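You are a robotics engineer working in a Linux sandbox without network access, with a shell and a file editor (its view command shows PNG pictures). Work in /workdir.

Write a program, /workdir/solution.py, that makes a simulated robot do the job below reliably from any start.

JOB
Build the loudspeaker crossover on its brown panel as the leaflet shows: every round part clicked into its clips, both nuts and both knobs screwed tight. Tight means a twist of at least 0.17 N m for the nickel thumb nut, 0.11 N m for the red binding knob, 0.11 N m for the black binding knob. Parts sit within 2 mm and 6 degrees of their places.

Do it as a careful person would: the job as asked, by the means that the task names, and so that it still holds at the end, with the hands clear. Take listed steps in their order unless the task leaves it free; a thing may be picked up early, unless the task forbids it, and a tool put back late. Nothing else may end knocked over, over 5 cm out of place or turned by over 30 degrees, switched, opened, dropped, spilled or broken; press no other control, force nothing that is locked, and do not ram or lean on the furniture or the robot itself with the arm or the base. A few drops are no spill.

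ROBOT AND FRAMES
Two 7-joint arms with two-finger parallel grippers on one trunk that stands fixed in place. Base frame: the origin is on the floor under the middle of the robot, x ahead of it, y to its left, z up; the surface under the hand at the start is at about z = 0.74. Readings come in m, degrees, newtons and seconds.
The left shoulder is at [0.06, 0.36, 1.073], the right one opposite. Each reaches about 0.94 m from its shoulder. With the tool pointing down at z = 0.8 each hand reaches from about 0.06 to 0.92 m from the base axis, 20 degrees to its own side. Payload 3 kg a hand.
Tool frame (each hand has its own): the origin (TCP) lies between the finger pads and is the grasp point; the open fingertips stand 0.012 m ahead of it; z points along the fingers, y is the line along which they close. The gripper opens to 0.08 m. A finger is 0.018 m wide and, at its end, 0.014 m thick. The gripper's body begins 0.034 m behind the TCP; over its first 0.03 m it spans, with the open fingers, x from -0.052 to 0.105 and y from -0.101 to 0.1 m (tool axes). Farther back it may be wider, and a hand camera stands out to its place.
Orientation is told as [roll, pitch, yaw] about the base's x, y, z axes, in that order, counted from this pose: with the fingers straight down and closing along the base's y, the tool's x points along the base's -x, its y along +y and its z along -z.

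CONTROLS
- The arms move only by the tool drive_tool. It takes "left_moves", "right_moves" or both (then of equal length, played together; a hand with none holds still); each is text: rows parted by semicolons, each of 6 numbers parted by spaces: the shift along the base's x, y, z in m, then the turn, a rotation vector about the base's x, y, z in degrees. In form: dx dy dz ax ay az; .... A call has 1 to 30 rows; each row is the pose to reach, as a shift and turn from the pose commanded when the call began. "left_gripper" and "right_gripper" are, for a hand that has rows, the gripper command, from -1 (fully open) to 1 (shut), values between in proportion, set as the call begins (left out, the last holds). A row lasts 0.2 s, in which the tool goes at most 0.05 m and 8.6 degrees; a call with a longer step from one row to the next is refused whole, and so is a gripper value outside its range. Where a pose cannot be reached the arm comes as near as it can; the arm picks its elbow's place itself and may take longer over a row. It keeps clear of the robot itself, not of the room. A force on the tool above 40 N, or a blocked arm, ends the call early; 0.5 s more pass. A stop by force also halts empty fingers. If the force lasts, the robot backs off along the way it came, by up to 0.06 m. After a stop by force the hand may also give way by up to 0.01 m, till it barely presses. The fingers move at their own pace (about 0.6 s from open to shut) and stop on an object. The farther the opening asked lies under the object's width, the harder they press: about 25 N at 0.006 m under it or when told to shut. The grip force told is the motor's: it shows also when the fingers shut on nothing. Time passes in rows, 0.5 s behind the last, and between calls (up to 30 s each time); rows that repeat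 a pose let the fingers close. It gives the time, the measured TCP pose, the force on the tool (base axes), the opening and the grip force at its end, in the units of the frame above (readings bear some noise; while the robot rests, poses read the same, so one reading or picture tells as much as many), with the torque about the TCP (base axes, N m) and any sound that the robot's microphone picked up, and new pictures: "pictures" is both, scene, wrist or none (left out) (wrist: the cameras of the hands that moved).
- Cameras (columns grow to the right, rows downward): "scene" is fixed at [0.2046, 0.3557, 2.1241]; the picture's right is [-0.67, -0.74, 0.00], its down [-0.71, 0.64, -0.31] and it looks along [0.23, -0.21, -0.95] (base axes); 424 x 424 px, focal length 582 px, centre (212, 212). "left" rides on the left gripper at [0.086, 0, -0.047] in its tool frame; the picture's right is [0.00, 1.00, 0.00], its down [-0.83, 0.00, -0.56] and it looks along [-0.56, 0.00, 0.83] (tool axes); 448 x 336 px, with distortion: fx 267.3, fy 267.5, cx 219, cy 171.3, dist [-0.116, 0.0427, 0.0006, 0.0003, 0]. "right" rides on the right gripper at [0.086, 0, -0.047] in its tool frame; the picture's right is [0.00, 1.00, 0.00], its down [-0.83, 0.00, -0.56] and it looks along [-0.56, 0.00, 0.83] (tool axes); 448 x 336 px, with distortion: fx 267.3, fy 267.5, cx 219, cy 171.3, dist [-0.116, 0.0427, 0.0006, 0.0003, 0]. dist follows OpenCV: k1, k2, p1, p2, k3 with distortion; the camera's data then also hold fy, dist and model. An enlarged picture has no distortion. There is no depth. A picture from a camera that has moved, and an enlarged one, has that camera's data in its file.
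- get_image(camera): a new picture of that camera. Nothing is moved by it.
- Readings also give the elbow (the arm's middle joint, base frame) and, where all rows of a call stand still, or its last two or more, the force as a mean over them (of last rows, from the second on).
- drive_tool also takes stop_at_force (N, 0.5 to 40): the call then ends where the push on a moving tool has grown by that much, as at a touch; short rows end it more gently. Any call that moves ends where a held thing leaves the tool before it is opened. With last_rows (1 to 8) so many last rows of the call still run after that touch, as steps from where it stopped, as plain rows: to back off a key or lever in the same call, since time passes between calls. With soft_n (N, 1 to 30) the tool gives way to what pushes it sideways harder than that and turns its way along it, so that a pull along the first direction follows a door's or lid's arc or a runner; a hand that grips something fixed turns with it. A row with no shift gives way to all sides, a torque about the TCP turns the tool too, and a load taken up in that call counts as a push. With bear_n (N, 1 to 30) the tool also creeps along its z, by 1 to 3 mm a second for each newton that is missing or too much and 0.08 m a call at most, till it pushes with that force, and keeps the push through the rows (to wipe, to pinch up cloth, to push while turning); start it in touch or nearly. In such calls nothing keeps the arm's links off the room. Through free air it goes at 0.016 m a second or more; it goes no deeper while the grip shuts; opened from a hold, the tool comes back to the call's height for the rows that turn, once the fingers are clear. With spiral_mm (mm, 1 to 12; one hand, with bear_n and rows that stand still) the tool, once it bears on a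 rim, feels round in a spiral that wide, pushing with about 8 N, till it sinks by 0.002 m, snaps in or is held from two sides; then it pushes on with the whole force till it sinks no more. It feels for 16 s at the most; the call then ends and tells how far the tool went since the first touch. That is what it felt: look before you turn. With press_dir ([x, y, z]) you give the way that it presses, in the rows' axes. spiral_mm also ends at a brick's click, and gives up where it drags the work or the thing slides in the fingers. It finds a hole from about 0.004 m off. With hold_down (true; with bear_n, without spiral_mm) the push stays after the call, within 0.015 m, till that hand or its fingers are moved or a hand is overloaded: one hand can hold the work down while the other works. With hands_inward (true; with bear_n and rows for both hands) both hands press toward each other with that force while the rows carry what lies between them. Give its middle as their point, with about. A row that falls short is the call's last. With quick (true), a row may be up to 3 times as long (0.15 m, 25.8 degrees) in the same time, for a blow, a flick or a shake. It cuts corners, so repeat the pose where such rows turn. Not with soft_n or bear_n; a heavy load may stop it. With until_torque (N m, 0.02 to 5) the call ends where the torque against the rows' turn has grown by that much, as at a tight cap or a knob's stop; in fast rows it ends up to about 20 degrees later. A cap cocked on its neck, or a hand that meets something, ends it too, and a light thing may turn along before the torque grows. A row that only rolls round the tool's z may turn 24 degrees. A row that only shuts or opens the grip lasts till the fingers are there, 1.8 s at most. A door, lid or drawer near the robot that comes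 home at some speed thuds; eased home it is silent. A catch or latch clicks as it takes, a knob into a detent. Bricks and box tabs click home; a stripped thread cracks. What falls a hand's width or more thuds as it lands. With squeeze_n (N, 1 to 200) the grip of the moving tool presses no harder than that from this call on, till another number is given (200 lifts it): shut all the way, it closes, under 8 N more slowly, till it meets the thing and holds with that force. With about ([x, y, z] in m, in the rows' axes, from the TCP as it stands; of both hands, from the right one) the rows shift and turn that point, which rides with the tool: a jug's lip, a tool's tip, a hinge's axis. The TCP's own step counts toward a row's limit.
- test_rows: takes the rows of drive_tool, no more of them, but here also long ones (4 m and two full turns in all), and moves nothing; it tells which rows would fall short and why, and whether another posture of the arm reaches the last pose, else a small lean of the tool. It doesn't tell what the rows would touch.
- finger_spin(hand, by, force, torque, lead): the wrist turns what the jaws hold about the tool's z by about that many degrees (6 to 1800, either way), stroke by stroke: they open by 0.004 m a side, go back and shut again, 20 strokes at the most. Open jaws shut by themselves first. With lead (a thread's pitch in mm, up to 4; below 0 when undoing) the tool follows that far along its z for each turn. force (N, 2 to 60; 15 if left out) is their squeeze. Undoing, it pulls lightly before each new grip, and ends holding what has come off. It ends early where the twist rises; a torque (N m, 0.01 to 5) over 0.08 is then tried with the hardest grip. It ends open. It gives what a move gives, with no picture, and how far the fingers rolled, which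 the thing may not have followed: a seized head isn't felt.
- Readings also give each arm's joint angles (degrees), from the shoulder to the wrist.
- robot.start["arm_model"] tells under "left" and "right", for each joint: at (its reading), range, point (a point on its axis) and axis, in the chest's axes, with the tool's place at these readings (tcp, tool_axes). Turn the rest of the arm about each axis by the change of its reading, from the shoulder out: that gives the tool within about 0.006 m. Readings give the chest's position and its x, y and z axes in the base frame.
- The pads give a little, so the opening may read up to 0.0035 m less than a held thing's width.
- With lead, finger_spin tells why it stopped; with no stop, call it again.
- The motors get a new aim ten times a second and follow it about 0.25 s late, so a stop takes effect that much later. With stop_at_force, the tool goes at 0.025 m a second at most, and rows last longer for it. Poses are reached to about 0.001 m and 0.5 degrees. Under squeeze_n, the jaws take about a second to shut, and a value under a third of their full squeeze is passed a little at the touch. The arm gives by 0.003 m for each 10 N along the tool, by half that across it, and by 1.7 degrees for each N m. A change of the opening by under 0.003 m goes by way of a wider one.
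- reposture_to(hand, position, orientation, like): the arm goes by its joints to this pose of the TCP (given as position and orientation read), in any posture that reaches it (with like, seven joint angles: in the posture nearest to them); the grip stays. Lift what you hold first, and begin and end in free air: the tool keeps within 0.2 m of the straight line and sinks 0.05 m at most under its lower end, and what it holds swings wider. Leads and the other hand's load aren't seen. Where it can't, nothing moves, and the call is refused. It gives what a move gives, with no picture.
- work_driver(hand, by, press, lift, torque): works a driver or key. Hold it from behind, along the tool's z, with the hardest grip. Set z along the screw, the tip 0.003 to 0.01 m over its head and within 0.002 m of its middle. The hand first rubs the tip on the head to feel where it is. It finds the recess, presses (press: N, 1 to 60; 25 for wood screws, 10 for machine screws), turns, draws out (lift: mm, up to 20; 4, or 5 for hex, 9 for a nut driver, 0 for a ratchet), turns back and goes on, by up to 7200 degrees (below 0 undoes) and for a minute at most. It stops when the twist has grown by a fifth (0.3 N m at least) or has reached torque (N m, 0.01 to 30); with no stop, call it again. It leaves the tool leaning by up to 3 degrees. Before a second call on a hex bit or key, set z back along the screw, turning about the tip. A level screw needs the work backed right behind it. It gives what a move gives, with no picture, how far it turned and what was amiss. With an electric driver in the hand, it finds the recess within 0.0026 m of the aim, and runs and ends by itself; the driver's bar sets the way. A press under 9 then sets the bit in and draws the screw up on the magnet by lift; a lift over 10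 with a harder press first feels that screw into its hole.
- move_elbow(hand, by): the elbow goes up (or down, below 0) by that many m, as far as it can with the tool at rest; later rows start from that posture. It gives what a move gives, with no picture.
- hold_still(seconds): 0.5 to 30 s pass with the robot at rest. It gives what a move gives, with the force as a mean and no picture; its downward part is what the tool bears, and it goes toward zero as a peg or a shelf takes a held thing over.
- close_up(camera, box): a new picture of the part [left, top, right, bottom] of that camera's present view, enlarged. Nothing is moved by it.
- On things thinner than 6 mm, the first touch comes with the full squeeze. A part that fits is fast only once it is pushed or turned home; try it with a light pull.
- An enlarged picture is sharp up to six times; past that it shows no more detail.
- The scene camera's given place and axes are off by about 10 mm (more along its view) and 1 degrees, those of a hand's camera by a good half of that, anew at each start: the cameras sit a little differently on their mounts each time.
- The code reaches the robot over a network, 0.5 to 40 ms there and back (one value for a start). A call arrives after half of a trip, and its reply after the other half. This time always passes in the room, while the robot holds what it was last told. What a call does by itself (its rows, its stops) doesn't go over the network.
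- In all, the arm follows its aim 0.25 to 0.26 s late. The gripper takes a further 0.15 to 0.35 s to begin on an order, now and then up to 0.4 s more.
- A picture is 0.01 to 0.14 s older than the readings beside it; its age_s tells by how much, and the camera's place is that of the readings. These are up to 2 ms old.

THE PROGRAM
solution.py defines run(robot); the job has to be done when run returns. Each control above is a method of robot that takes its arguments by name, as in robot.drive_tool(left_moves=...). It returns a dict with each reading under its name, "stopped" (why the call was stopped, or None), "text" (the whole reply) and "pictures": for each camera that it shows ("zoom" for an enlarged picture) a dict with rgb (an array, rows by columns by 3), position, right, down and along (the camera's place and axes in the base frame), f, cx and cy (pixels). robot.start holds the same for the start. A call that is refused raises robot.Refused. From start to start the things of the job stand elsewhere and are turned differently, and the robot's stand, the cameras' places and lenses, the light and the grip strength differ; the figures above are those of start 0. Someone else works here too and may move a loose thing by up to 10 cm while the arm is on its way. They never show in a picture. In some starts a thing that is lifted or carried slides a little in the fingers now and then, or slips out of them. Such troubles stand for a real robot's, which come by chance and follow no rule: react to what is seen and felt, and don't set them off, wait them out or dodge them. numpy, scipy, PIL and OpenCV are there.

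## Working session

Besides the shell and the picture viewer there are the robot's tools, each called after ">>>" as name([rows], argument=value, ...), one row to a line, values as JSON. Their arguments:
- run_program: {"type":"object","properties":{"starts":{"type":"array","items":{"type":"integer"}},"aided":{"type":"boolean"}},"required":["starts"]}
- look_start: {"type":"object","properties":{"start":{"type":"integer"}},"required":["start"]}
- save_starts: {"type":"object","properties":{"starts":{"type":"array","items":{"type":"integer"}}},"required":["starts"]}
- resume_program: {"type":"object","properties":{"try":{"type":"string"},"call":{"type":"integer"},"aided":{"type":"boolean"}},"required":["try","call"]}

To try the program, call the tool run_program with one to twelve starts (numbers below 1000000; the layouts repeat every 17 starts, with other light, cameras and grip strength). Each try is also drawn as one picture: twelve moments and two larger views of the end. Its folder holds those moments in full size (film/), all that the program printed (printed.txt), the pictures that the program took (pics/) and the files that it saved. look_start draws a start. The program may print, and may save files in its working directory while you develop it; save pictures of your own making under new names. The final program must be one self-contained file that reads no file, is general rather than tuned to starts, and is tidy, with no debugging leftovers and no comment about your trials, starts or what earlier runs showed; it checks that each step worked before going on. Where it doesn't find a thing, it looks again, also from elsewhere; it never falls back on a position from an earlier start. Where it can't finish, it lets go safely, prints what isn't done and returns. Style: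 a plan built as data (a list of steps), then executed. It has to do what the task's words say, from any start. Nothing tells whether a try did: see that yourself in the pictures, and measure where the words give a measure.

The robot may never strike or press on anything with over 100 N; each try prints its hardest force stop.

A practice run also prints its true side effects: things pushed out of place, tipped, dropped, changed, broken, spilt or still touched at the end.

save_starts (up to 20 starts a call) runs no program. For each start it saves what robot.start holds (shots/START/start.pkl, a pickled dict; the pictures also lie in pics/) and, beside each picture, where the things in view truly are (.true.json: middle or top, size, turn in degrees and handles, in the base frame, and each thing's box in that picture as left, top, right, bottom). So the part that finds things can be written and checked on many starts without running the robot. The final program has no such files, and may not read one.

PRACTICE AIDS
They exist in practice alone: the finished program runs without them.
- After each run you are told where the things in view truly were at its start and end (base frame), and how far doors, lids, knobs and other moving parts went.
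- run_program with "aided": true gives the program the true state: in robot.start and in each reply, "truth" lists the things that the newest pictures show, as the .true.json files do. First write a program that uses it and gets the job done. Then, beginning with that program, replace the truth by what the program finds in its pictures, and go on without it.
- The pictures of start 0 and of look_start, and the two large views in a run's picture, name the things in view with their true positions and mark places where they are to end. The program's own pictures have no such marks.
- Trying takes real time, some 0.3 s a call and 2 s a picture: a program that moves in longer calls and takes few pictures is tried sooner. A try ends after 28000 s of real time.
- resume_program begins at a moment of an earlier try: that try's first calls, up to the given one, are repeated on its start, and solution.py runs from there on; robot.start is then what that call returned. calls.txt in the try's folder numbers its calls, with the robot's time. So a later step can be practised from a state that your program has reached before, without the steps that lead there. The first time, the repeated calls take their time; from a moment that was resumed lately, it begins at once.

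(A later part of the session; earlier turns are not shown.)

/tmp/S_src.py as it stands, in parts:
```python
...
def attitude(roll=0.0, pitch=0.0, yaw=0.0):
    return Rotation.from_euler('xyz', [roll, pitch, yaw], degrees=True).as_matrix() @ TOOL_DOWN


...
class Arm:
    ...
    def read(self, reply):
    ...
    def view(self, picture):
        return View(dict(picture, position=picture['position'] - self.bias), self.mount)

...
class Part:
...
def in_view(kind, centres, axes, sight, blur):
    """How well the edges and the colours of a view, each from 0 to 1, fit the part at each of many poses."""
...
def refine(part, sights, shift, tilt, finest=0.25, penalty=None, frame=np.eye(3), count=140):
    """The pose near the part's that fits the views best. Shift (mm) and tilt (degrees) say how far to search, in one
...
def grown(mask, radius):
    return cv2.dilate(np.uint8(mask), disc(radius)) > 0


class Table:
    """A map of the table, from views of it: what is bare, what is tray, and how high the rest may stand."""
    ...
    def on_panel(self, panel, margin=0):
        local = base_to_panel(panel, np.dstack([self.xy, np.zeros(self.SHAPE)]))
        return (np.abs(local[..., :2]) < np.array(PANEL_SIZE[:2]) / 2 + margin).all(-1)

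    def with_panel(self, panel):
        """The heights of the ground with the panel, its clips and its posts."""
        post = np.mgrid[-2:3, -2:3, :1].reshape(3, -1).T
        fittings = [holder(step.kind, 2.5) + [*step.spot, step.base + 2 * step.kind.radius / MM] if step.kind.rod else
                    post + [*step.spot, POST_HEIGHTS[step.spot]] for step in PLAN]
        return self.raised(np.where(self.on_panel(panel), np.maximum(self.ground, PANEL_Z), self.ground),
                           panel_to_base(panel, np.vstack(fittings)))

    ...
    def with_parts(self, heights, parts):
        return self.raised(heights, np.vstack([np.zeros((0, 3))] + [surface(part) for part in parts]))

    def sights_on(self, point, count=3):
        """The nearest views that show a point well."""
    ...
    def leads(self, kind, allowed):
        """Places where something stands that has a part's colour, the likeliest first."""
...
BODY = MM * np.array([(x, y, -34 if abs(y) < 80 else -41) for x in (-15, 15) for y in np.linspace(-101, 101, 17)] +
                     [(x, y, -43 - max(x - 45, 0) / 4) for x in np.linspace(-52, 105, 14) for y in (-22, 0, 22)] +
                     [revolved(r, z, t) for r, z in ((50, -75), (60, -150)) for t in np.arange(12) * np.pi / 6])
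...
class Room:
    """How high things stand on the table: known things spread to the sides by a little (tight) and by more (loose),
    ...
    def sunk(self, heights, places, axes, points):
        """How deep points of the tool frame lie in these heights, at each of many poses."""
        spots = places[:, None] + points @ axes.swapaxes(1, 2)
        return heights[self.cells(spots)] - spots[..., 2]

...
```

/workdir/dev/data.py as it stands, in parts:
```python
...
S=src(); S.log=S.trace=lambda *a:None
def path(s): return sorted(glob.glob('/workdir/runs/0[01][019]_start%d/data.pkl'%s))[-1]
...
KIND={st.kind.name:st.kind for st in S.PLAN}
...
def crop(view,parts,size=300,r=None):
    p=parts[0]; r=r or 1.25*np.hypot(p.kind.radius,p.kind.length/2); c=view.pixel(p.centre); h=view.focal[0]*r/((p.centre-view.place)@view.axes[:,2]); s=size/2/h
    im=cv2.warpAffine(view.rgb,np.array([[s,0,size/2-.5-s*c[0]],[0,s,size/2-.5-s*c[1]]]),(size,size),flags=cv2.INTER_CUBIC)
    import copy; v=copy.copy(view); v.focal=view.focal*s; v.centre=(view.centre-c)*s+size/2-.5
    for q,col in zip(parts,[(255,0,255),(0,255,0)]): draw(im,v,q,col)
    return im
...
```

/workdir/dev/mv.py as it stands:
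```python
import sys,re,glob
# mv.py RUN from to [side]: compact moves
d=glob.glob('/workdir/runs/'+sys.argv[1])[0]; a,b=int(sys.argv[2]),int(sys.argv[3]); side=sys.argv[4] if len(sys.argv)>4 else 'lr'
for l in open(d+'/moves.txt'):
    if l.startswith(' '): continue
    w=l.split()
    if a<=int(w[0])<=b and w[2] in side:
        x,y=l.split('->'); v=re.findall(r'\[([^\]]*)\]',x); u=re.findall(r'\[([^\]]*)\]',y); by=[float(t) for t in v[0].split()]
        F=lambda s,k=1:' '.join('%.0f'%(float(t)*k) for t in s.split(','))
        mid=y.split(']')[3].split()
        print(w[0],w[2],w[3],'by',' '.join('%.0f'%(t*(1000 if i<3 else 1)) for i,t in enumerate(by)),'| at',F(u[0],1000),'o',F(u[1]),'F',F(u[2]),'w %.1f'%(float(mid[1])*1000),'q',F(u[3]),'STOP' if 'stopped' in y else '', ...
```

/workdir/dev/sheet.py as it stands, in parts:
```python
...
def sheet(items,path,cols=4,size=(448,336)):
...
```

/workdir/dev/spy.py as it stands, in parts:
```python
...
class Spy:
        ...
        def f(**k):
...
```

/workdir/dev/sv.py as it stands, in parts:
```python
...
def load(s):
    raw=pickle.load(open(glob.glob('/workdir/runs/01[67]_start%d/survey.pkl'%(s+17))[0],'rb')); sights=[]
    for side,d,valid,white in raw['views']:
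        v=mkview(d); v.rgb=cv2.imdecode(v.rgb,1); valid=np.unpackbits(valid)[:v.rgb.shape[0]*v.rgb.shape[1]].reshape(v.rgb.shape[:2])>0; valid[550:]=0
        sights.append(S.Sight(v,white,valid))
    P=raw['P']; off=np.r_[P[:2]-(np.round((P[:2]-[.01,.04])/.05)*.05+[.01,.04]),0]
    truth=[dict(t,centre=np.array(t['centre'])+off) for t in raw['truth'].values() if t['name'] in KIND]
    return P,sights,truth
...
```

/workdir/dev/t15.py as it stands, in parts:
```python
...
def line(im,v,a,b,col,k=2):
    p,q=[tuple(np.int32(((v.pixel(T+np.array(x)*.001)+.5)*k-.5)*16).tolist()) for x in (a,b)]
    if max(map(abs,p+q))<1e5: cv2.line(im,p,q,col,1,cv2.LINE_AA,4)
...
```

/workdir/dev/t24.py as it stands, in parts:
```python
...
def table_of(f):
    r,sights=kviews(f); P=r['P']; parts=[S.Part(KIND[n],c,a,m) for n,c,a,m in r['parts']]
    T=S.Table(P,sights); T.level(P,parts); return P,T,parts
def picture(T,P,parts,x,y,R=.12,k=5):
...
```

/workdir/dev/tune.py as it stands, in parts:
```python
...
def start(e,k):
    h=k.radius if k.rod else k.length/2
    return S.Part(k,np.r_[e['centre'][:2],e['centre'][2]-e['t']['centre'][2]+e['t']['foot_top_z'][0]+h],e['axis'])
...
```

View /workdir/v/a.png

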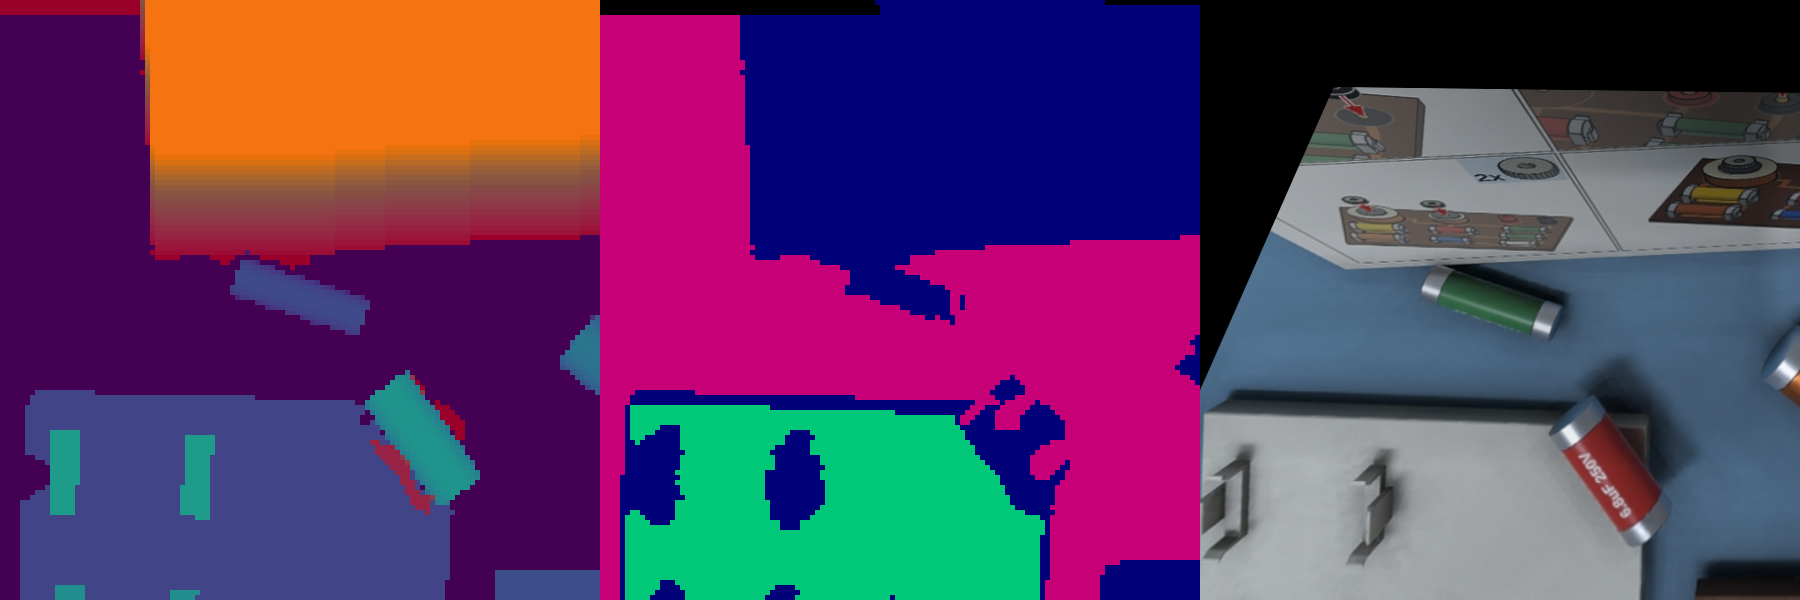

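```bash
cd /workdir; cat > dev/post.py <<'E'
import sys,re,glob,numpy as np,cv2
def rows(run):
    out=[]
    for l in open(glob.glob('/workdir/runs/'+run)[0]+'/moves.txt'):
        if l.startswith(' '): continue
        w=l.split(); x,y=l.split('->'); u=[np.array(eval('['+t+']')) for t in re.findall(r'\[([^\]]*)\]',y)[:5]]
        out.append((int(w[0]),w[2],u[0],u[1],u[3],u[4],'short' in y))
    return out
if __name__=='__main__':
    ims=[]
    for run in sys.argv[1:]:
        R=rows(run)
        for side in 'lr':
            im=np.full((200,1800,3),255,np.uint8); r=[x for x in R if x[1]==side]; k=1790/len(r)
            cv2.line(im,(0,100),(1800,100),(200,200,200))
            for j,col in ((0,(255,0,0)),(1,(0,160,0)),(2,(0,0,255)),(4,(0,200,220))):
                cv2.polylines(im,[np.int32([(i*k,100-x[4][j]*.58) for i,x in enumerate(r)])],False,col)
            for i,x in enumerate(r):
                if x[6]: cv2.circle(im,(int(i*k),194),3,(0,0,0),-1)
                if i%(len(r)//20)==0: cv2.putText(im,str(x[0]),(int(i*k),10),0,.4,(0,0,0))
            cv2.putText(im,run+side,(5,185),0,.5,(0,0,0)); ims.append(im); ims.append(np.zeros((1,1800,3),np.uint8))
    cv2.imwrite('/workdir/v/a.png',np.vstack(ims))
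E
python3 dev/post.py 023_start34 023_start38 023_start48; python3 - <<'E'
import pickle,numpy as np
s=pickle.load(open('/workdir/shots/0/start.pkl','rb')); m=s['arm_model']['left']
for k,v in m.items(): print(k,np.round(v,4).tolist())
E
```

```text
at [4.1, -9.76, 4.23, 142.57, 0.98, 47.16, 7.61]
range [[-164.0, 164.0], [-99.0, 99.0], [-164.0, 164.0], [6.0, 174.0], [-164.0, 164.0], [-33.0, 179.0], [-209.0, 119.0]]
point [[0.06, 0.36, 0.0], [0.06, 0.36, 0.0], [0.0066, 0.3638, 0.3114], [0.087, 0.352, 0.3254], [0.4215, 0.3059, 0.1248], [0.4215, 0.3059, 0.1248], [0.5088, 0.2942, 0.0178]]
axis [[0.0, 0.0, -1.0], [0.0715, 0.9974, 0.0], [0.1691, -0.0121, -0.9855], [0.1439, 0.9895, 0.0125], [-0.7269, 0.0971, 0.6799], [0.1324, 0.9912, 0.0], [-0.0001, 0.0, 1.0]]Traceback (most recent call last):
  File "<stdin>", line 3, in <module>
    return _wrapfunc(a, 'round', decimals=decimals, out=out)
    return _wrapit(obj, method, *args, **kwds)
    result = getattr(arr, method)(*args, **kwds)
numpy._core._exceptions._UFuncOutputCastingError: Cannot cast ufunc 'multiply' output from dtype('float64') to dtype('bool') with casting rule 'same_kind'
```

View /workdir/v/a.png

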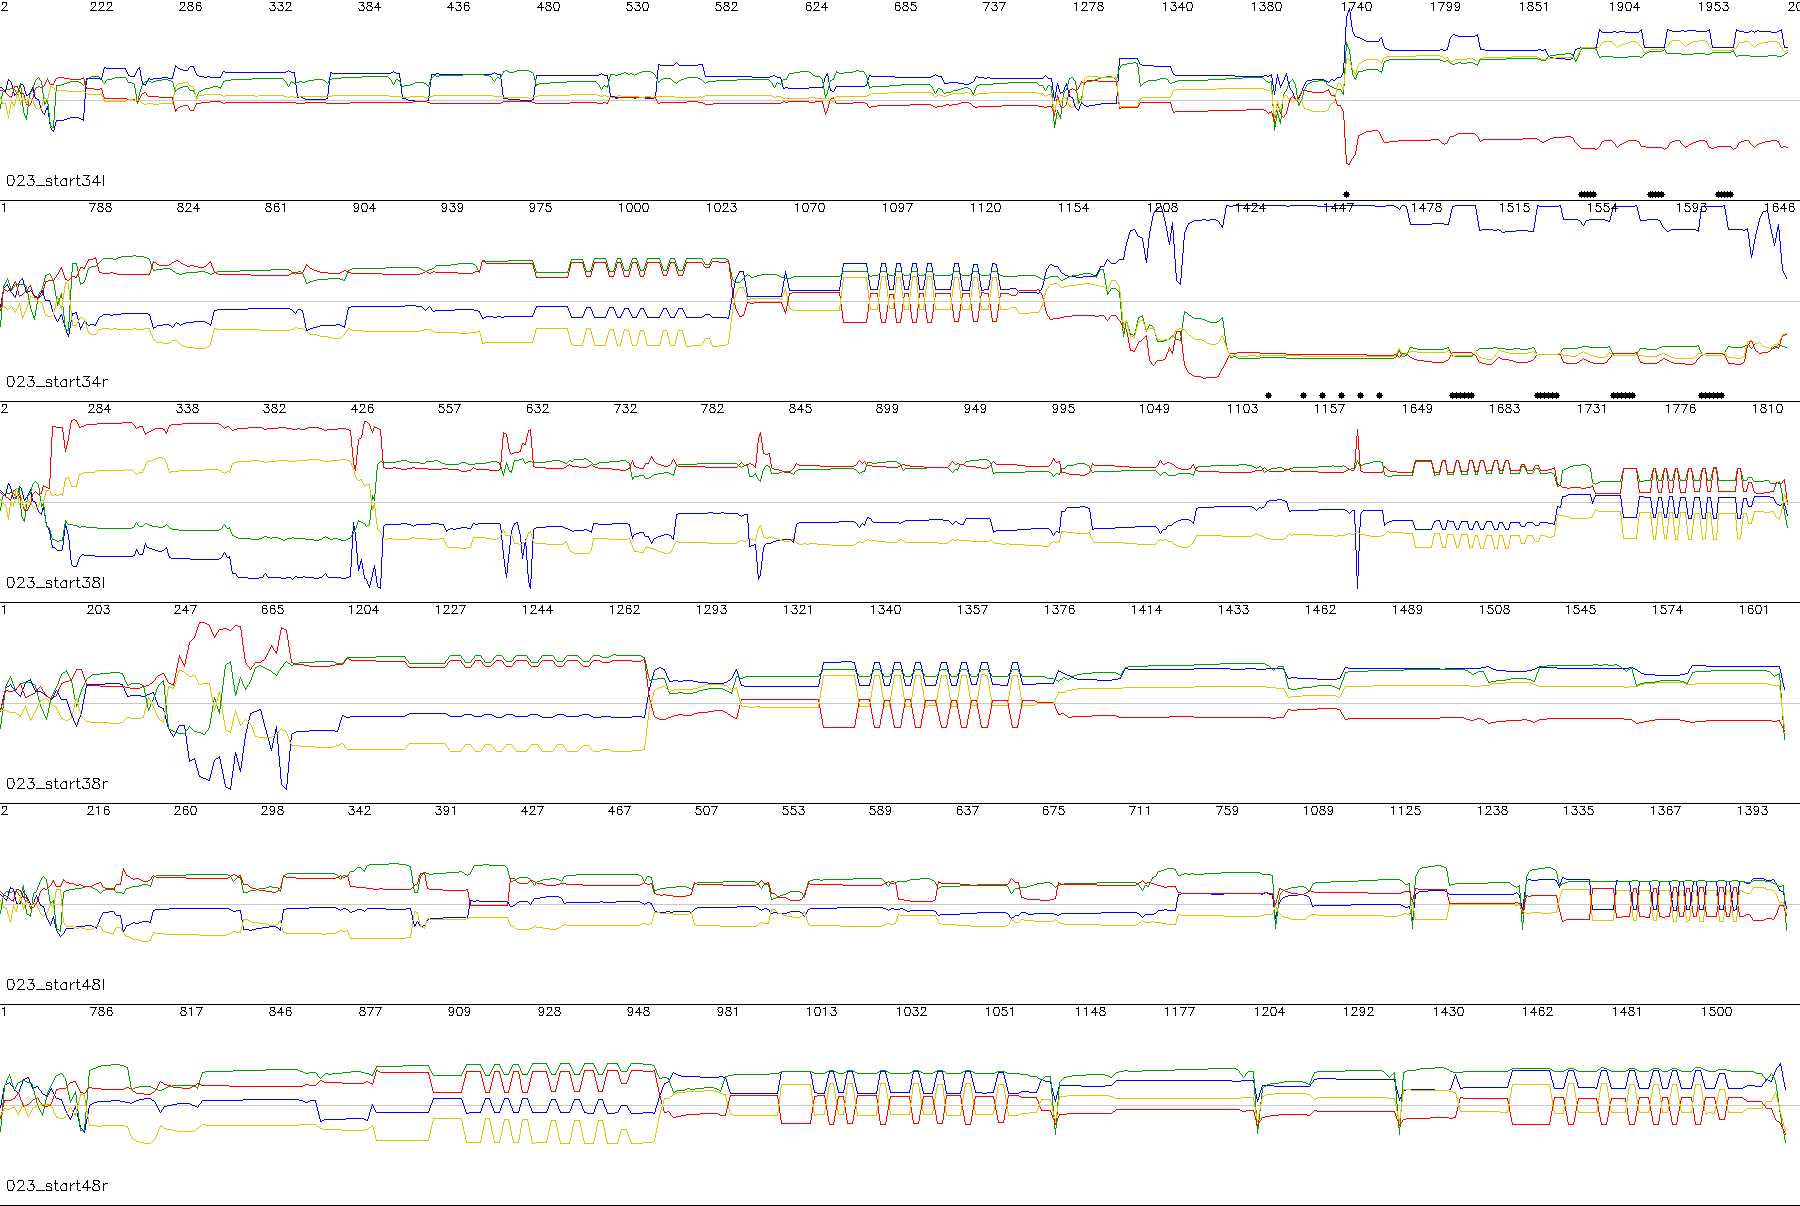

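```bash
cd /workdir; sed -n 218,240p runs/023_start34/log.txt | cut -c1-190; echo; sed -n 13,28p runs/023_start34/log.txt | cut -c1-190; echo; python3 dev/mv.py 023_start34 244 256; echo;  grep -n -B3 -A3 "held thing left" runs/023_start{38,49,41}/log.txt | cut -c14-190 | head -80; grep -h elbow runs/023_start{38,49}/log.txt
```

```text
1153/1304 STEP large air coil (46, 88)
1153/1304 grasp right cost 6.5 [ 0.6768 -0.1632  0.7704] [-0. -1.  0.] 44.0 held [-0.   0.   5.5]
1160/1315 look large air coil 0.86 moved [ 0.3  0.1 -0.2] [-0.02 -0.01  1.  ] TRUE err [ 0.2 -0.2 -0.3] tilt 0
1165/1324 down False [-0.6  0.9 -0.1] [ 0.3  0.3 -0.1]
1169/1328 hold 0.7 [ 0.5 -0.1  5. ] skew 2.7 was [ 0.4 -0.   5.4] w 0.055 TRUE err [-0.1 -0.2 -0.1] tilt 0
1176/1334 track 123 [ 0.2  0.2  0.  -0.9] 
1176/1334 TROUBLE the large air coil has slipped in the fingers
1177/1336    stop: stopped in row 1 (right hand): the held thing left the tool; the commanded pose is now the measured one
1177/1336 rest 1.6 [ 0.3997 -0.1396  0.7578] [-1.  2.  0.] 30.0
1179/1340 TROUBLE the large air coil has slipped in the fingers
1200/1356 search large air coil [ 0.4005 -0.1412  0.74  ] []
1301/1445 tray 8780 [0.038 0.248] 0
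1301/1445 found 6 of 6 [('large air', 0.59)]
1301/1445 grasp left cost 19.6 [0.6175 0.0988 0.7865] [-28. -11.   0.] -69.0 held [ 0.  -0.   5.5]
1307/1482 look large air coil 0.65 moved [-0.   0.1  0.6] [-0.36  0.93  0.02] TRUE err [0.5 0.3 0.3] tilt 90
1314/1496 down False [-0.1  0.1 -0.2] [ 0.8 -0.3  0. ]
1318/1500 hold 0.56 [0.5 0.4 5.4] skew 60.1 was [ 0.2 -0.   5.7] w 0.0554 TRUE err [-0.2  0.8 -0.1] tilt 90
1318/1500 rest 6.3 [ 0.3989 -0.1145  0.7606] [50.  0. -0.] -90.0
1323/1507 hold 0.8 [0.3 0.1 5.9] skew 59.4 was [0.5 0.4 5.4] w 0.0554 TRUE err [ 0.6  0.  -0.3] tilt 170
1325/1512    stop: stopped in row 7 (left hand): the force on the tool changed by as much as was asked; the commanded pose now lies on the row's line, as far along as th
1327/1514 grasp left cost 1.3 [ 0.3993 -0.1101  0.759 ] [ 0. -0.  0.] -90.0 held [0.  0.  5.5]
1334/1522 look large air coil 0.84 moved [ 0.  -1.9 -0.5] [-0.01  0.03  1.  ] TRUE err [0.3 0.  0. ] tilt 180
1340/1531 down False [0.1 0.8 0.9] [ 0.3 -0.1 -0.7]

226/186    stop: stopped in row 6 (left hand): the force on the tool changed by as much as was asked; the commanded pose now lies on the row's line, as far along as th
228/188 grasp left cost 2.2 [ 0.3992 -0.1392  0.7541] [ 0. -0.  0.] -91.0 held [0. 0. 7.]
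234/195 look white speaker fuse 0.84 moved [-0.3 -0.3  0.6] [0.   1.   0.02] TRUE err [-0.1  0.5  0.7] tilt 17
238/201 down False [ 0.9  0.6 -0. ] [-0.2  0.3  0.3]
242/206 hold 0.76 [-1.3  0.1  7.5] skew -1.0 was [-0.9 -0.   7.2] w 0.0128 TRUE err [0.1 0.2 0.5] tilt 23
248/209 track 86 [-0.  -0.   0.   1.2] 
248/209 TROUBLE the white speaker fuse has slipped in the fingers
269/226 search white speaker fuse [ 0.4958 -0.0461  0.74  ] (array([ 0.4843, -0.0367,  0.7612]), array([ 0.7553, -0.6554,  0.0031]), 0.6048902702331543)
269/226 grasp left cost 15.8 [ 0.4889 -0.0314  0.7682] [-0. -0.  0.] -131.0 held [-7. -0.  7.]
275/238 look white speaker fuse 0.7 moved [ 0.3 -0.2  0.1] [ 0.76 -0.65  0.03] TRUE err [0.7 0.1 0.3] tilt 45
279/245 down False [-0.7  0.7 -0.2] [-0.2  0.3  0.7]
283/249 hold 0.73 [-6.4 -0.1  7.5] skew 0.0 was [-6.3 -0.   7.3] w 0.0454 TRUE err [ 0.4  0.1 -0. ] tilt 45
283/249 rest 1.6 [0.3935 0.1298 0.7544] [ 0. -0.  0.] -0.0
288/257 hold 0.82 [-6.4 -0.1  7.6] skew 0.0 was [-6.4 -0.1  7.5] w 0.0454 TRUE err [ 0.  -0.2  0.6] tilt 46
290/261    stop: stopped in row 7 (left hand): the force on the tool changed by as much as was asked; the commanded pose now lies on the row's line, as far along as th
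292/264 grasp left cost 2.4 [0.3997 0.1305 0.754 ] [ 0. -0.  0.] -90.0 held [0. 0. 7.]

249 l 1 by 0 0 0 0 0 0 | at 496 -45 816 o -0 -1 -90 F -0 -1 0 w 8.4 q 41 30 1 118 0 32 -47  
250 l 3 by 0 1 35 0 0 0 | at 496 -43 851 o -0 -1 -90 F -0 0 -0 w 8.4 q 41 26 2 118 0 35 -47  
251 l 6 by -130 67 109 1 1 90 | at 365 24 958 o 0 0 0 F -1 0 -1 w 8.4 q 52 -6 -4 144 -0 42 48  

t38/log.txt-281-1590/1783 hold 0.7 [-1.7 -0.3  8.2] skew 1.0 was [-0.9 -0.3  7.8] w 0.0309 TRUE err [ 0.4 -0.5 -0.1] tilt 1
t38/log.txt-282-1593/1788 hold 0.74 [-1.9 -0.3  8.5] skew 1.3 was [-1.7 -0.3  8.2] w 0.0309 TRUE err [ 0.7 -0.4 -0.9] tilt 1
t38/log.txt-283-1604/1805 slip [ 0.6 -0.   1.2] [-1.06 -0.38  6.06]
t38/log.txt:284:1607/1809    stop: stopped in row 3 (right hand): the held thing left the tool; the commanded pose is now the measured one
t38/log.txt-285-1613/1815 look clamp disc 0.86 moved [-0.8  0.8  0.4] [-0.02 -0.    1.  ] TRUE err [-0.   0.3  0.9] tilt 0
t38/log.txt-286-1617/1815 track 112 [-0.   0.2  0.  -0.3] 
t38/log.txt-287-1617/1815 inspect [-0.7  0.6  0.4] 1.1 []

t49/log.txt-224-1212/1434 hold 0.71 [-0.3 -0.3  8.4] skew -0.7 was [-0.7 -0.1  8.5] w 0.0311 TRUE err [-0.4 -0.2  0.1] tilt 0
t49/log.txt-225-1216/1439 hold 0.7 [-0.2 -0.5  8.6] skew -0.8 was [-0.3 -0.3  8.4] w 0.0311 TRUE err [ 0.2 -0.5  0.1] tilt 0
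t49/log.txt-226-1229/1457 slip [0.1 0.3 1.1] [-4.4  -2.59  7.57]
t49/log.txt:227:1232/1461    stop: stopped in row 3 (right hand): the held thing left the tool; the commanded pose is now the measured one
t49/log.txt-228-1239/1467 look clamp disc 0.86 moved [ 0.4  0.4 -0.1] [-0.02 -0.    1.  ] TRUE err [-0.3 -0.1  0.4] tilt 0
t49/log.txt-229-1243/1467 track 123 [0.1 0.2 0.  0.2] 
t49/log.txt-230-1243/1467 inspect [ 0.3  0.2 -0.1] 1.2 []

t49/log.txt-255-1351/1642 grasp right cost 1.2 [ 0.4094 -0.1973  0.7556] [ 0.  0. -0.] -2.0 held [-0.   0.   8.6]
t49/log.txt-256-1357/1651 look nickel thumb nut 0.9 moved [-0.3 -0.1  0.5] [0.   0.01 1.  ] TRUE err [ 0.1 -0.3  0.5] tilt 0
t49/log.txt-257-1361/1658 down False [ 0.7  0.1 -0.2] [-0.7  0.3 -0.1]
t49/log.txt:258:1363/1662    stop: stopped in row 3 (right hand): the held thing left the tool; the commanded pose is now the measured one
t49/log.txt-259-1363/1662 TROUBLE the nickel thumb nut has slipped in the fingers
t49/log.txt-260-1384/1681 search nickel thumb nut [ 0.4094 -0.198   0.74  ] (array([ 0.4121, -0.1896,  0.7473]), array([ 0.0101, -0.0177,  0.9998]), 0.840379536151886)
t49/log.txt-261-1384/1681 grasp right cost 1.3 [ 0.4122 -0.1897  0.7559] [ 1.  1. -0.] 130.0 held [-0.   0.   8.6]

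t41/log.txt-8-210/166 look white speaker fuse 0.83 moved [-0.3  0.3  0.4] [ 0.26 -0.91  0.33] TRUE err [-0.1  0.7  0.4] tilt 34
t41/log.txt-9-215/175 down False [-0.2 -0.8 -0.7] [0.1 0.2 0.6]
t41/log.txt-10-219/178 hold 0.68 [-0.4 -0.4  9.7] skew -0.9 was [ 0.1  0.  10.1] w 0.0125 TRUE err [-0.3 -0.1  0.3] tilt 37
t41/log.txt:11:221/183    stop: stopped in row 11 (left hand): the held thing left the tool; the commanded pose is now the measured one
t41/log.txt-12-221/183 TROUBLE the left arm was stopped on its way
t41/log.txt-13-242/199 search white speaker fuse [ 0.5505 -0.0546  0.74  ] (array([0.6051, 0.1357, 0.7468]), array([-0.9999, -0.014 ,  0.0054]), 0.6315032839775085)
t41/log.txt-14-242/199 grasp left cost 29.0 [0.6051 0.1317 0.7548] [-0.  0.  0.] -89.0 held [ 4. -0.  8.]

t41/log.txt-250-1330/1543 hold 0.7 [-0.5 -0.3  7.9] skew -0.4 was [-1.  -0.2  8.1] w 0.0313 TRUE err [-0.5 -0.2  0.6] tilt 1
t41/log.txt-251-1334/1548 hold 0.73 [-0.9 -0.2  8.3] skew -0.4 was [-0.5 -0.3  7.9] w 0.0313 TRUE err [-0.3 -0.2  0.2] tilt 1
t41/log.txt-252-1348/1567 slip [0.5 0.  1.5] [-0.38  0.12  6.76]
t41/log.txt:253:1351/1572    stop: stopped in row 3 (right hand): the held thing left the tool; the commanded pose is now the measured one
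t41/log.txt-254-1358/1579 look clamp disc 0.89 moved [-0.5 -0.5  0.6] [-0.01 -0.01  1.  ] TRUE err [-1.  -0.3  1.1] tilt 0
t41/log.txt-255-1362/1579 track 121 [ 0.3  0.   0.  -0.4] 
t41/log.txt-256-1362/1579 inspect [-0.8 -0.4  0.6] 0.7 []
1271/1375 elbow [0.2923, -0.2422, 1.2678] [24.8, 38.8, 7.4, 102.7, -7.2, 38.9, -175.3] None
1378/1544 elbow [0.2842, -0.2085, 1.2524] [33.6, 42.1, 1.6, 96.2, -1.7, 41.7, -150.5] None
1711/1981 elbow [0.2761, 0.3465, 1.3175] [-3.8, 27.6, 21.8, 121.5, -18.3, 33.9, 56.2] None
1819/2140 elbow [0.2892, 0.3051, 1.2986] [7.8, 32.2, 18.2, 113.2, -16.2, 37.5, 84.2] None
876/991 elbow [0.2954, -0.2735, 1.2797] [17.0, 36.1, 11.2, 108.3, -10.9, 36.8, -190.1] None
988/1172 elbow [0.2994, -0.2561, 1.2686] [19.0, 39.2, 13.3, 103.0, -13.6, 39.5, -182.9] None
1340/1633 elbow [0.3035, -0.1938, 1.2181] [29.8, 50.0, 15.8, 79.5, -15.6, 52.5, -185.2] None
1480/1857 elbow [0.244, -0.159, 1.251] [-126.7, -43.0, 160.6, 94.5, 18.3, 45.4, -171.7] None
```

```bash
cd /workdir; python3 dev/mv.py 023_start48 340 372; ls runs/023_start48/*map.pkl; cat > dev/t25.py <<'E'
import sys; sys.path.insert(0,'/workdir/dev')
from t24 import *
P,T,parts=table_of(glob.glob('/workdir/runs/023_start48/k02*map.pkl')[0])
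room=S.Room(T,T.with_parts(T.with_panel(P),parts))
im=picture(T,P,parts,.783,.377,.2,3)
for place in ([.783,.377,.805],[.797,.377,.794]):
    place=np.array(place); axes=S.attitude(-23,28,-121)
    s=room.sunk(room.highest,place[None],axes[None],S.BODY)[0]; pts=place+S.BODY@axes.T
    for i in np.argsort(-s)[:4]: print((S.BODY[i]*1000).round(),pts[i].round(3),round(s[i]*1000,1))
for p in pts:
    u=(.377+.2-p[1])/.002*3; v=(.783+.2-p[0])/.002*3
    for o in (0,1200): cv2.circle(im,(int(u)+o,int(v)),2,(255,255,255),-1)
cv2.imwrite('/workdir/v/a.png',im[...,::-1])
E
OMP_NUM_THREADS=1 timeout 200 python3 dev/t25.py
```

```text
342 l 1 by 0 0 23 0 0 0 | at 583 5 833 o 0 -1 -90 F 0 0 -1 w 19.8 q -10 47 49 106 -46 49 -28  
343 l 7 by 175 372 0 33 14 -24 | at 757 377 831 o -23 28 -120 F 1 0 0 w 21.4 q -14 56 30 76 -59 79 -81  
344 l 1 by 1 -1 -3 0 -0 -0 | at 759 376 829 o -23 28 -121 F 1 0 0 w 21.4 q -14 56 30 76 -60 79 -81  
347 l 2 by 37 1 -37 -0 0 0 | at 783 377 805 o -23 28 -121 F 1 -0 1 w 21.4 q -10 64 28 65 -60 80 -84 STOP 
348 l 2 by 2 -11 16 0 0 0 | at 784 365 822 o -23 28 -121 F 1 -0 0 w 21.4 q -9 62 29 64 -59 82 -84  
349 l 1 by -26 11 6 -0 -0 0 | at 758 375 827 o -23 28 -121 F 0 0 -0 w 21.4 q -13 56 29 75 -59 79 -81  
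352 l 2 by 37 1 -36 -0 -0 0 | at 796 379 794 o -22 28 -120 F -1 3 2 w 21.4 q -9 67 27 59 -59 80 -86  
355 l 1 by -1 -2 -1 1 1 -0 | at 797 377 794 o -23 28 -120 F -3 4 6 w 21.4 q -8 68 26 58 -59 81 -86  
356 l 2 by -2 6 -12 -0 0 -0 | at 794 381 780 o -23 28 -121 F -1 1 2 w 21.4 q -8 69 26 58 -60 80 -86  
357 l 1 by 1 2 3 -1 -0 0 | at 793 383 783 o -23 28 -121 F -0 0 -0 w 21.4 q -8 68 26 59 -60 80 -86  
358 l 1 by 1 -0 -1 -0 -0 0 | at 794 384 783 o -23 28 -121 F -0 -0 0 w 21.4 q -8 68 26 60 -60 79 -86  
359 l 5 by -1 5 -7 0 0 0 | at 793 388 774 o -23 28 -121 F -0 0 -0 w 21.4 q -9 68 26 59 -60 78 -86  
360 l 5 by -1 6 -7 0 0 0 | at 792 394 768 o -23 28 -121 F -0 0 0 w 21.4 q -9 69 25 60 -60 78 -85  
361 l 4 by -1 4 -6 0 0 0 | at 792 397 763 o -23 28 -121 F 0 -1 1 w 21.4 q -9 69 25 60 -60 77 -85  
362 l 1 by -0 1 -1 0 0 0 | at 791 398 763 o -23 28 -121 F 1 -2 2 w 21.5 q -9 69 25 60 -60 77 -85  
363 l 1 by 0 0 0 0 0 0 | at 792 398 763 o -23 28 -121 F -1 -2 5 w 11.2 q -9 69 25 60 -60 77 -85  
364 l 3 by 1 -4 11 0 0 0 | at 792 397 767 o -23 28 -121 F -1 -2 4 w 0.0 q -9 69 25 60 -60 77 -86 STOP 
365 l 1 by 0 0 0 0 0 0 | at 792 397 767 o -23 28 -121 F 0 -0 0 w 7.6 q -9 69 25 60 -60 77 -86  
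366 l 3 by 4 -20 28 0 0 0 | at 794 377 794 o -23 28 -121 F 0 0 -0 w 7.6 q -8 66 26 60 -59 80 -86  
367 l 1 by 0 0 22 0 0 0 | at 794 378 815 o -23 28 -121 F -0 -0 -1 w 7.6 q -8 64 26 61 -58 80 -86  
368 l 8 by -141 82 145 -15 -39 111 | at 653 460 960 o -0 0 0 F -0 0 -0 w 7.6 q -40 19 32 114 -13 50 -1  
runs/023_start48/k0202_map.pkl
[-15. 101. -41.] [0.87  0.31  0.796] -56.4
[-15.  76. -34.] [0.847 0.322 0.799] -59.5
[-15.  88. -41.] [0.859 0.314 0.801] -60.8
[-15. -25. -34.] [0.758 0.354 0.834] -61.4
[-15. 101. -41.] [0.884 0.31  0.785] -45.4
[-15.  76. -34.] [0.861 0.322 0.788] -48.5
[-15.  88. -41.] [0.873 0.314 0.79 ] -49.8
[-25.  43. -75.] [0.832 0.301 0.828] -52.3
```

View /workdir/v/a.png

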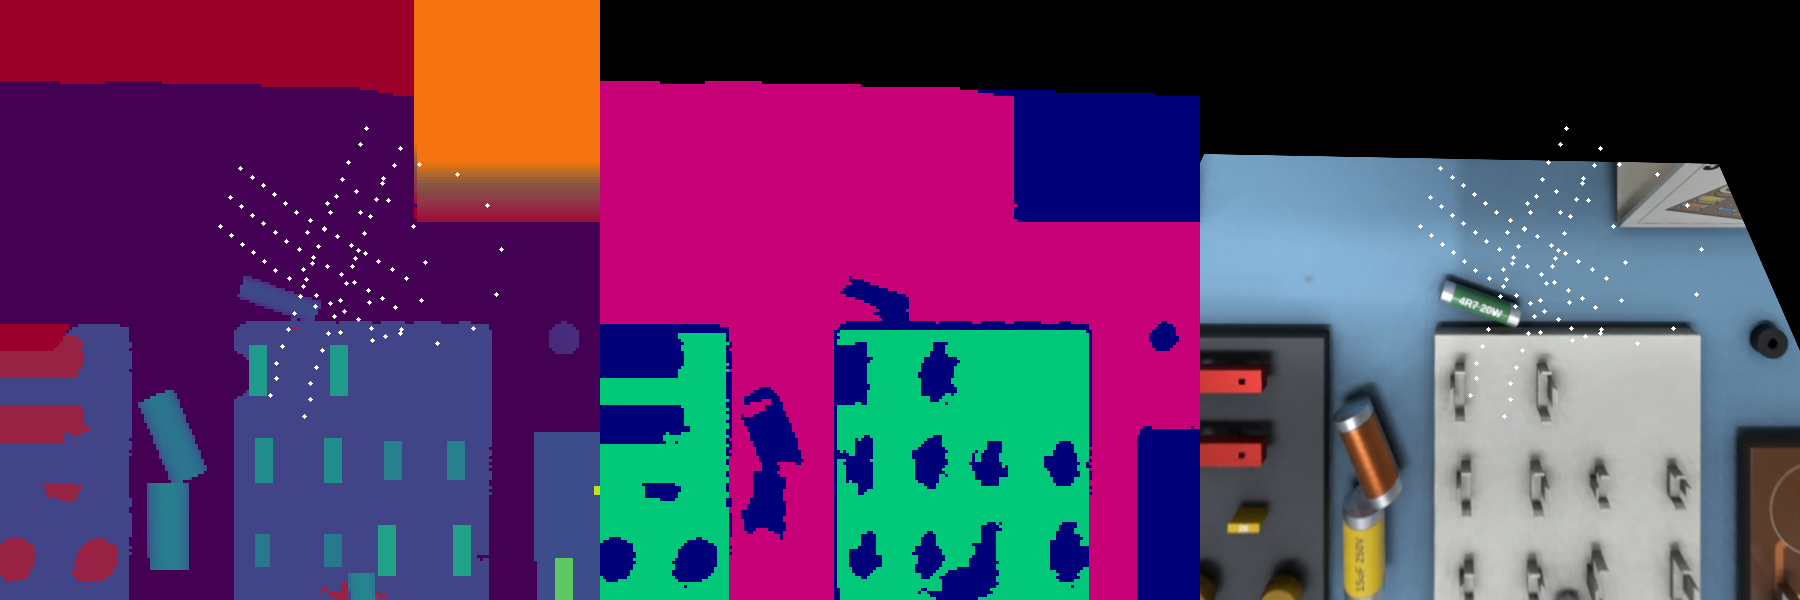

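```bash
cd /workdir; cat dev/edit.py; cat dev/sv3.py; python3 - <<'E'
import pickle,numpy as np
np.set_printoptions(suppress=True,precision=2,linewidth=200)
rows=[]
for s in range(17):
    out,truth,P=pickle.load(open('/tmp/finds%d.pkl'%s,'rb')); rows+=out
print(rows[0])
names=sorted({r[2] for r in rows})
for n in names:
    good={}; bad=[]
    for r in rows:
        if r[2]!=n: continue
        if r[6]<6: k=(r[0],tuple(np.round(r[3][:2]/.03))); good[k]=max(good.get(k,0),r[5])
        elif r[6]>20: bad.append((round(r[5],2),r[0],r[1]))
    print(n[:16].ljust(16),len(good),'low',[(round(float(v),2),k[0]) for k,v in sorted(good.items(),key=lambda x:x[1])[:4]],'| bad',[(float(a),b,c) for a,b,c in sorted(bad)[::-1][:5]])
E
```

```text
def edit(p, pairs):
    s=open(p).read()
    for a,b in pairs:
        if isinstance(a,tuple):
            i=s.index(a[0]); j=s.index(a[1],i) if a[1] else len(s); s=s[:i]+b+s[j:]
        else:
            assert s.count(a)==1,(p,a,s.count(a)); s=s.replace(a,b)
    open(p,'w').write(s)
"""Dumps every find of both search areas with its parts of the score and its error."""
import sys; sys.path.insert(0,'/workdir/dev')
from sv import *
from multiprocessing import Pool
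WANT=S.Counter(st.kind for st in S.PLAN)
def one(s):
    P,sights,truth=load(s); T=S.Table(P,sights); out=[]
    free=T.top&(T.slope<S.TABLE_Z+.012); usual=~T.on_panel(P,2)&(np.abs(T.xy[...,1]-P[1])<.4)
    for ai,area in enumerate((usual,S.grown(~usual,5))):
        for k,n in WANT.items():
            for p in T.search(k,free&area,n):
                e=min([np.linalg.norm(p.centre-t['centre'])*1000 for t in truth if t['name']==k.name],default=-1)
                comp=[np.ravel(S.in_view(k,p.centre[None],p.axis[None],g,.75)) for g in T.sights_on(p.centre)]
                out.append((s,ai,k.name,p.centre,p.axis,p.match,e,comp))
    pickle.dump((out,truth,P),open('/tmp/finds%d.pkl'%s,'wb')); print(s,flush=True)
if __name__=='__main__':
    with Pool(2,maxtasksperchild=1) as p: p.map(one,range(17),1)
(0, 0, 'white speaker fuse', array([0.55, 0.3 , 0.76]), array([ 0.37, -0.93,  0.  ]), 0.7875704765319824, np.float64(0.679584056330026), [array([0.79, 0.93], dtype=float32), array([0.78, 0.91], dtype=float32), array([0.61, 0.87], dtype=float32)])
black binding kn 57 low [(0.29, 13), (0.32, 6), (0.32, 16), (0.33, 6)] | bad [(0.54, 11, 0), (0.54, 0, 1), (0.52, 7, 1), (0.52, 2, 1), (0.51, 2, 0)]
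black post colla 17 low [(0.72, 6), (0.72, 16), (0.72, 15), (0.74, 7)] | bad [(0.59, 11, 0), (0.58, 16, 0), (0.58, 14, 0), (0.58, 9, 0), (0.57, 11, 0)]
blue film capaci 17 low [(0.64, 6), (0.65, 9), (0.65, 11), (0.67, 10)] | bad [(0.36, 15, 1), (0.36, 15, 0), (0.36, 13, 1), (0.35, 3, 1), (0.34, 15, 1)]
clamp disc       34 low [(0.79, 9), (0.8, 5), (0.8, 7), (0.8, 11)] | bad [(0.62, 13, 1), (0.61, 8, 1), (0.61, 0, 1), (0.6, 16, 1), (0.6, 3, 1)]
green power resi 34 low [(0.56, 14), (0.59, 7), (0.6, 12), (0.6, 6)] | bad [(0.44, 1, 1), (0.43, 8, 1), (0.43, 3, 1), (0.43, 2, 1), (0.42, 5, 1)]
iron-cored coil  17 low [(0.67, 1), (0.68, 6), (0.69, 15), (0.72, 10)] | bad [(0.51, 15, 1), (0.51, 15, 0), (0.51, 14, 1), (0.51, 13, 1), (0.51, 13, 1)]
large air coil   17 low [(0.76, 16), (0.78, 15), (0.8, 12), (0.81, 0)] | bad [(0.52, 11, 0), (0.5, 11, 0), (0.5, 4, 0), (0.49, 4, 0), (0.48, 14, 0)]
nickel thumb nut 36 low [(0.57, 11), (0.69, 14), (0.75, 15), (0.76, 1)] | bad [(0.65, 6, 0), (0.59, 4, 0), (0.57, 8, 0), (0.56, 11, 1), (0.56, 8, 0)]
red binding knob 17 low [(0.62, 11), (0.62, 9), (0.64, 16), (0.67, 1)] | bad [(0.57, 16, 1), (0.57, 1, 1), (0.57, 0, 1), (0.56, 9, 1), (0.56, 8, 1)]
red post collar  17 low [(0.58, 10), (0.72, 6), (0.73, 7), (0.74, 9)] | bad [(0.65, 10, 1), (0.63, 9, 1), (0.59, 11, 1), (0.59, 4, 0), (0.59, 2, 0)]
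red tweeter capa 17 low [(0.63, 12), (0.66, 9), (0.67, 6), (0.68, 3)] | bad [(0.43, 10, 1), (0.43, 9, 1), (0.43, 9, 1), (0.43, 2, 1), (0.42, 5, 1)]
small air coil   17 low [(0.73, 7), (0.8, 13), (0.8, 0), (0.82, 2)] | bad [(0.57, 6, 0), (0.55, 6, 0), (0.55, 0, 0), (0.54, 1, 0), (0.53, 2, 0)]
white speaker fu 16 low [(0.64, 9), (0.65, 14), (0.67, 3), (0.67, 11)] | bad [(0.64, 4, 0), (0.6, 16, 1), (0.6, 7, 1), (0.6, 3, 1), (0.6, 1, 1)]
yellow film capa 17 low [(0.68, 12), (0.69, 16), (0.71, 6), (0.71, 9)] | bad [(0.42, 3, 0), (0.42, 1, 0), (0.39, 13, 1), (0.39, 10, 1), (0.39, 1, 1)]
```

```bash
cd /workdir; cat > dev/t26.py <<'E'
import sys; sys.path.insert(0,'/workdir/dev')
from sv import *
s,name=int(sys.argv[1]),sys.argv[2]
P,sights,truth=load(s); T=S.Table(P,sights); k=[v for n,v in KIND.items() if n.startswith(name)][0]
t=[t for t in truth if t['name']==k.name][0]; c=t['centre']; print(P,c,t['yaw'],t['tilt'])
free=T.top&(T.slope<S.TABLE_Z+.012); usual=~T.on_panel(P,2)&(np.abs(T.xy[...,1]-P[1])<.4)
for area in (usual,S.grown(~usual,5)):
    L=np.array(list(T.leads(k,free&area))); d=np.linalg.norm(L-c[:2],axis=1); print(len(L),[(int(i),round(d[i]*1000)) for i in np.argsort(d)[:4]])
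g=T.sights_on(c); print(len(g))
y=np.radians(t['yaw']); best=[]
for a in (y,y+np.pi/2):
    best.append(S.refine(S.Part(k,c,np.array([np.cos(a),np.sin(a),0]) if k.rod else S.UP),g,2,10,.5))
p=max(best,key=lambda p:p.match); print(p.centre,p.axis,p.match)
sheet([(str(i),crop(x.view,[p],400,.06)) for i,x in enumerate(g)],'/workdir/v/a.png',cols=3,size=(400,400))
E
OMP_NUM_THREADS=1 timeout 300 python3 dev/t26.py 12 white
```

```text
[ 0.6111  0.1406  0.754  -0.0005] [0.8291 0.4556 0.747 ] 85.0 0
110 [(19, 3), (63, 15), (35, 16), (74, 19)]
79 [(30, 171), (9, 173), (2, 173), (1, 185)]
3
[0.8292 0.4556 0.7468] [ 0.086   0.9962 -0.0105] 0.5174703001976013
```

View /workdir/v/a.png

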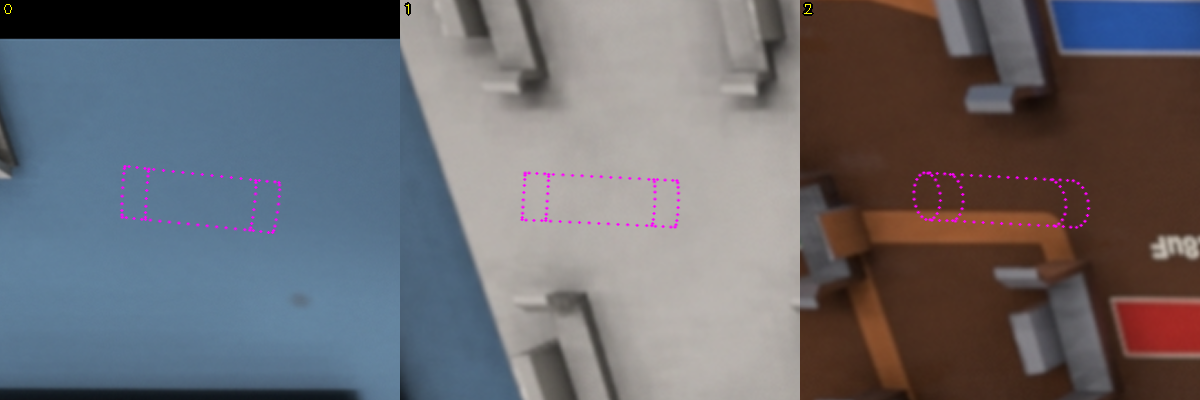

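```bash
cd /workdir; python3 - <<'E'
s=open('dev/t26.py').read()
s=s.replace("sheet([(str(i),crop(x.view,[p],400,.06)) for i,x in enumerate(g)],'/workdir/v/a.png',cols=3,size=(400,400))","""full=[[f for f in sights if f.view.place is x.view.place][0] for x in g]
print([np.ravel(S.in_view(k,p.centre[None],p.axis[None],x,.75)) for x in g])
sheet([(str(i),crop(x.view,[p],400,.06)) for i,x in enumerate(full)],'/workdir/v/a.png',cols=3,size=(400,400))""")
open('dev/t26.py','w').write(s)
E
OMP_NUM_THREADS=1 timeout 300 python3 dev/t26.py 12 white
```

```text
[ 0.6111  0.1406  0.754  -0.0005] [0.8291 0.4556 0.747 ] 85.0 0
110 [(19, 3), (63, 15), (35, 16), (74, 19)]
79 [(30, 171), (9, 173), (2, 173), (1, 185)]
3
[0.8292 0.4556 0.7468] [ 0.086   0.9962 -0.0105] 0.5174703001976013
[array([0.6582, 0.8925], dtype=float32), array([0.2549, 0.7208], dtype=float32), array([0.3438, 0.488 ], dtype=float32)]
```

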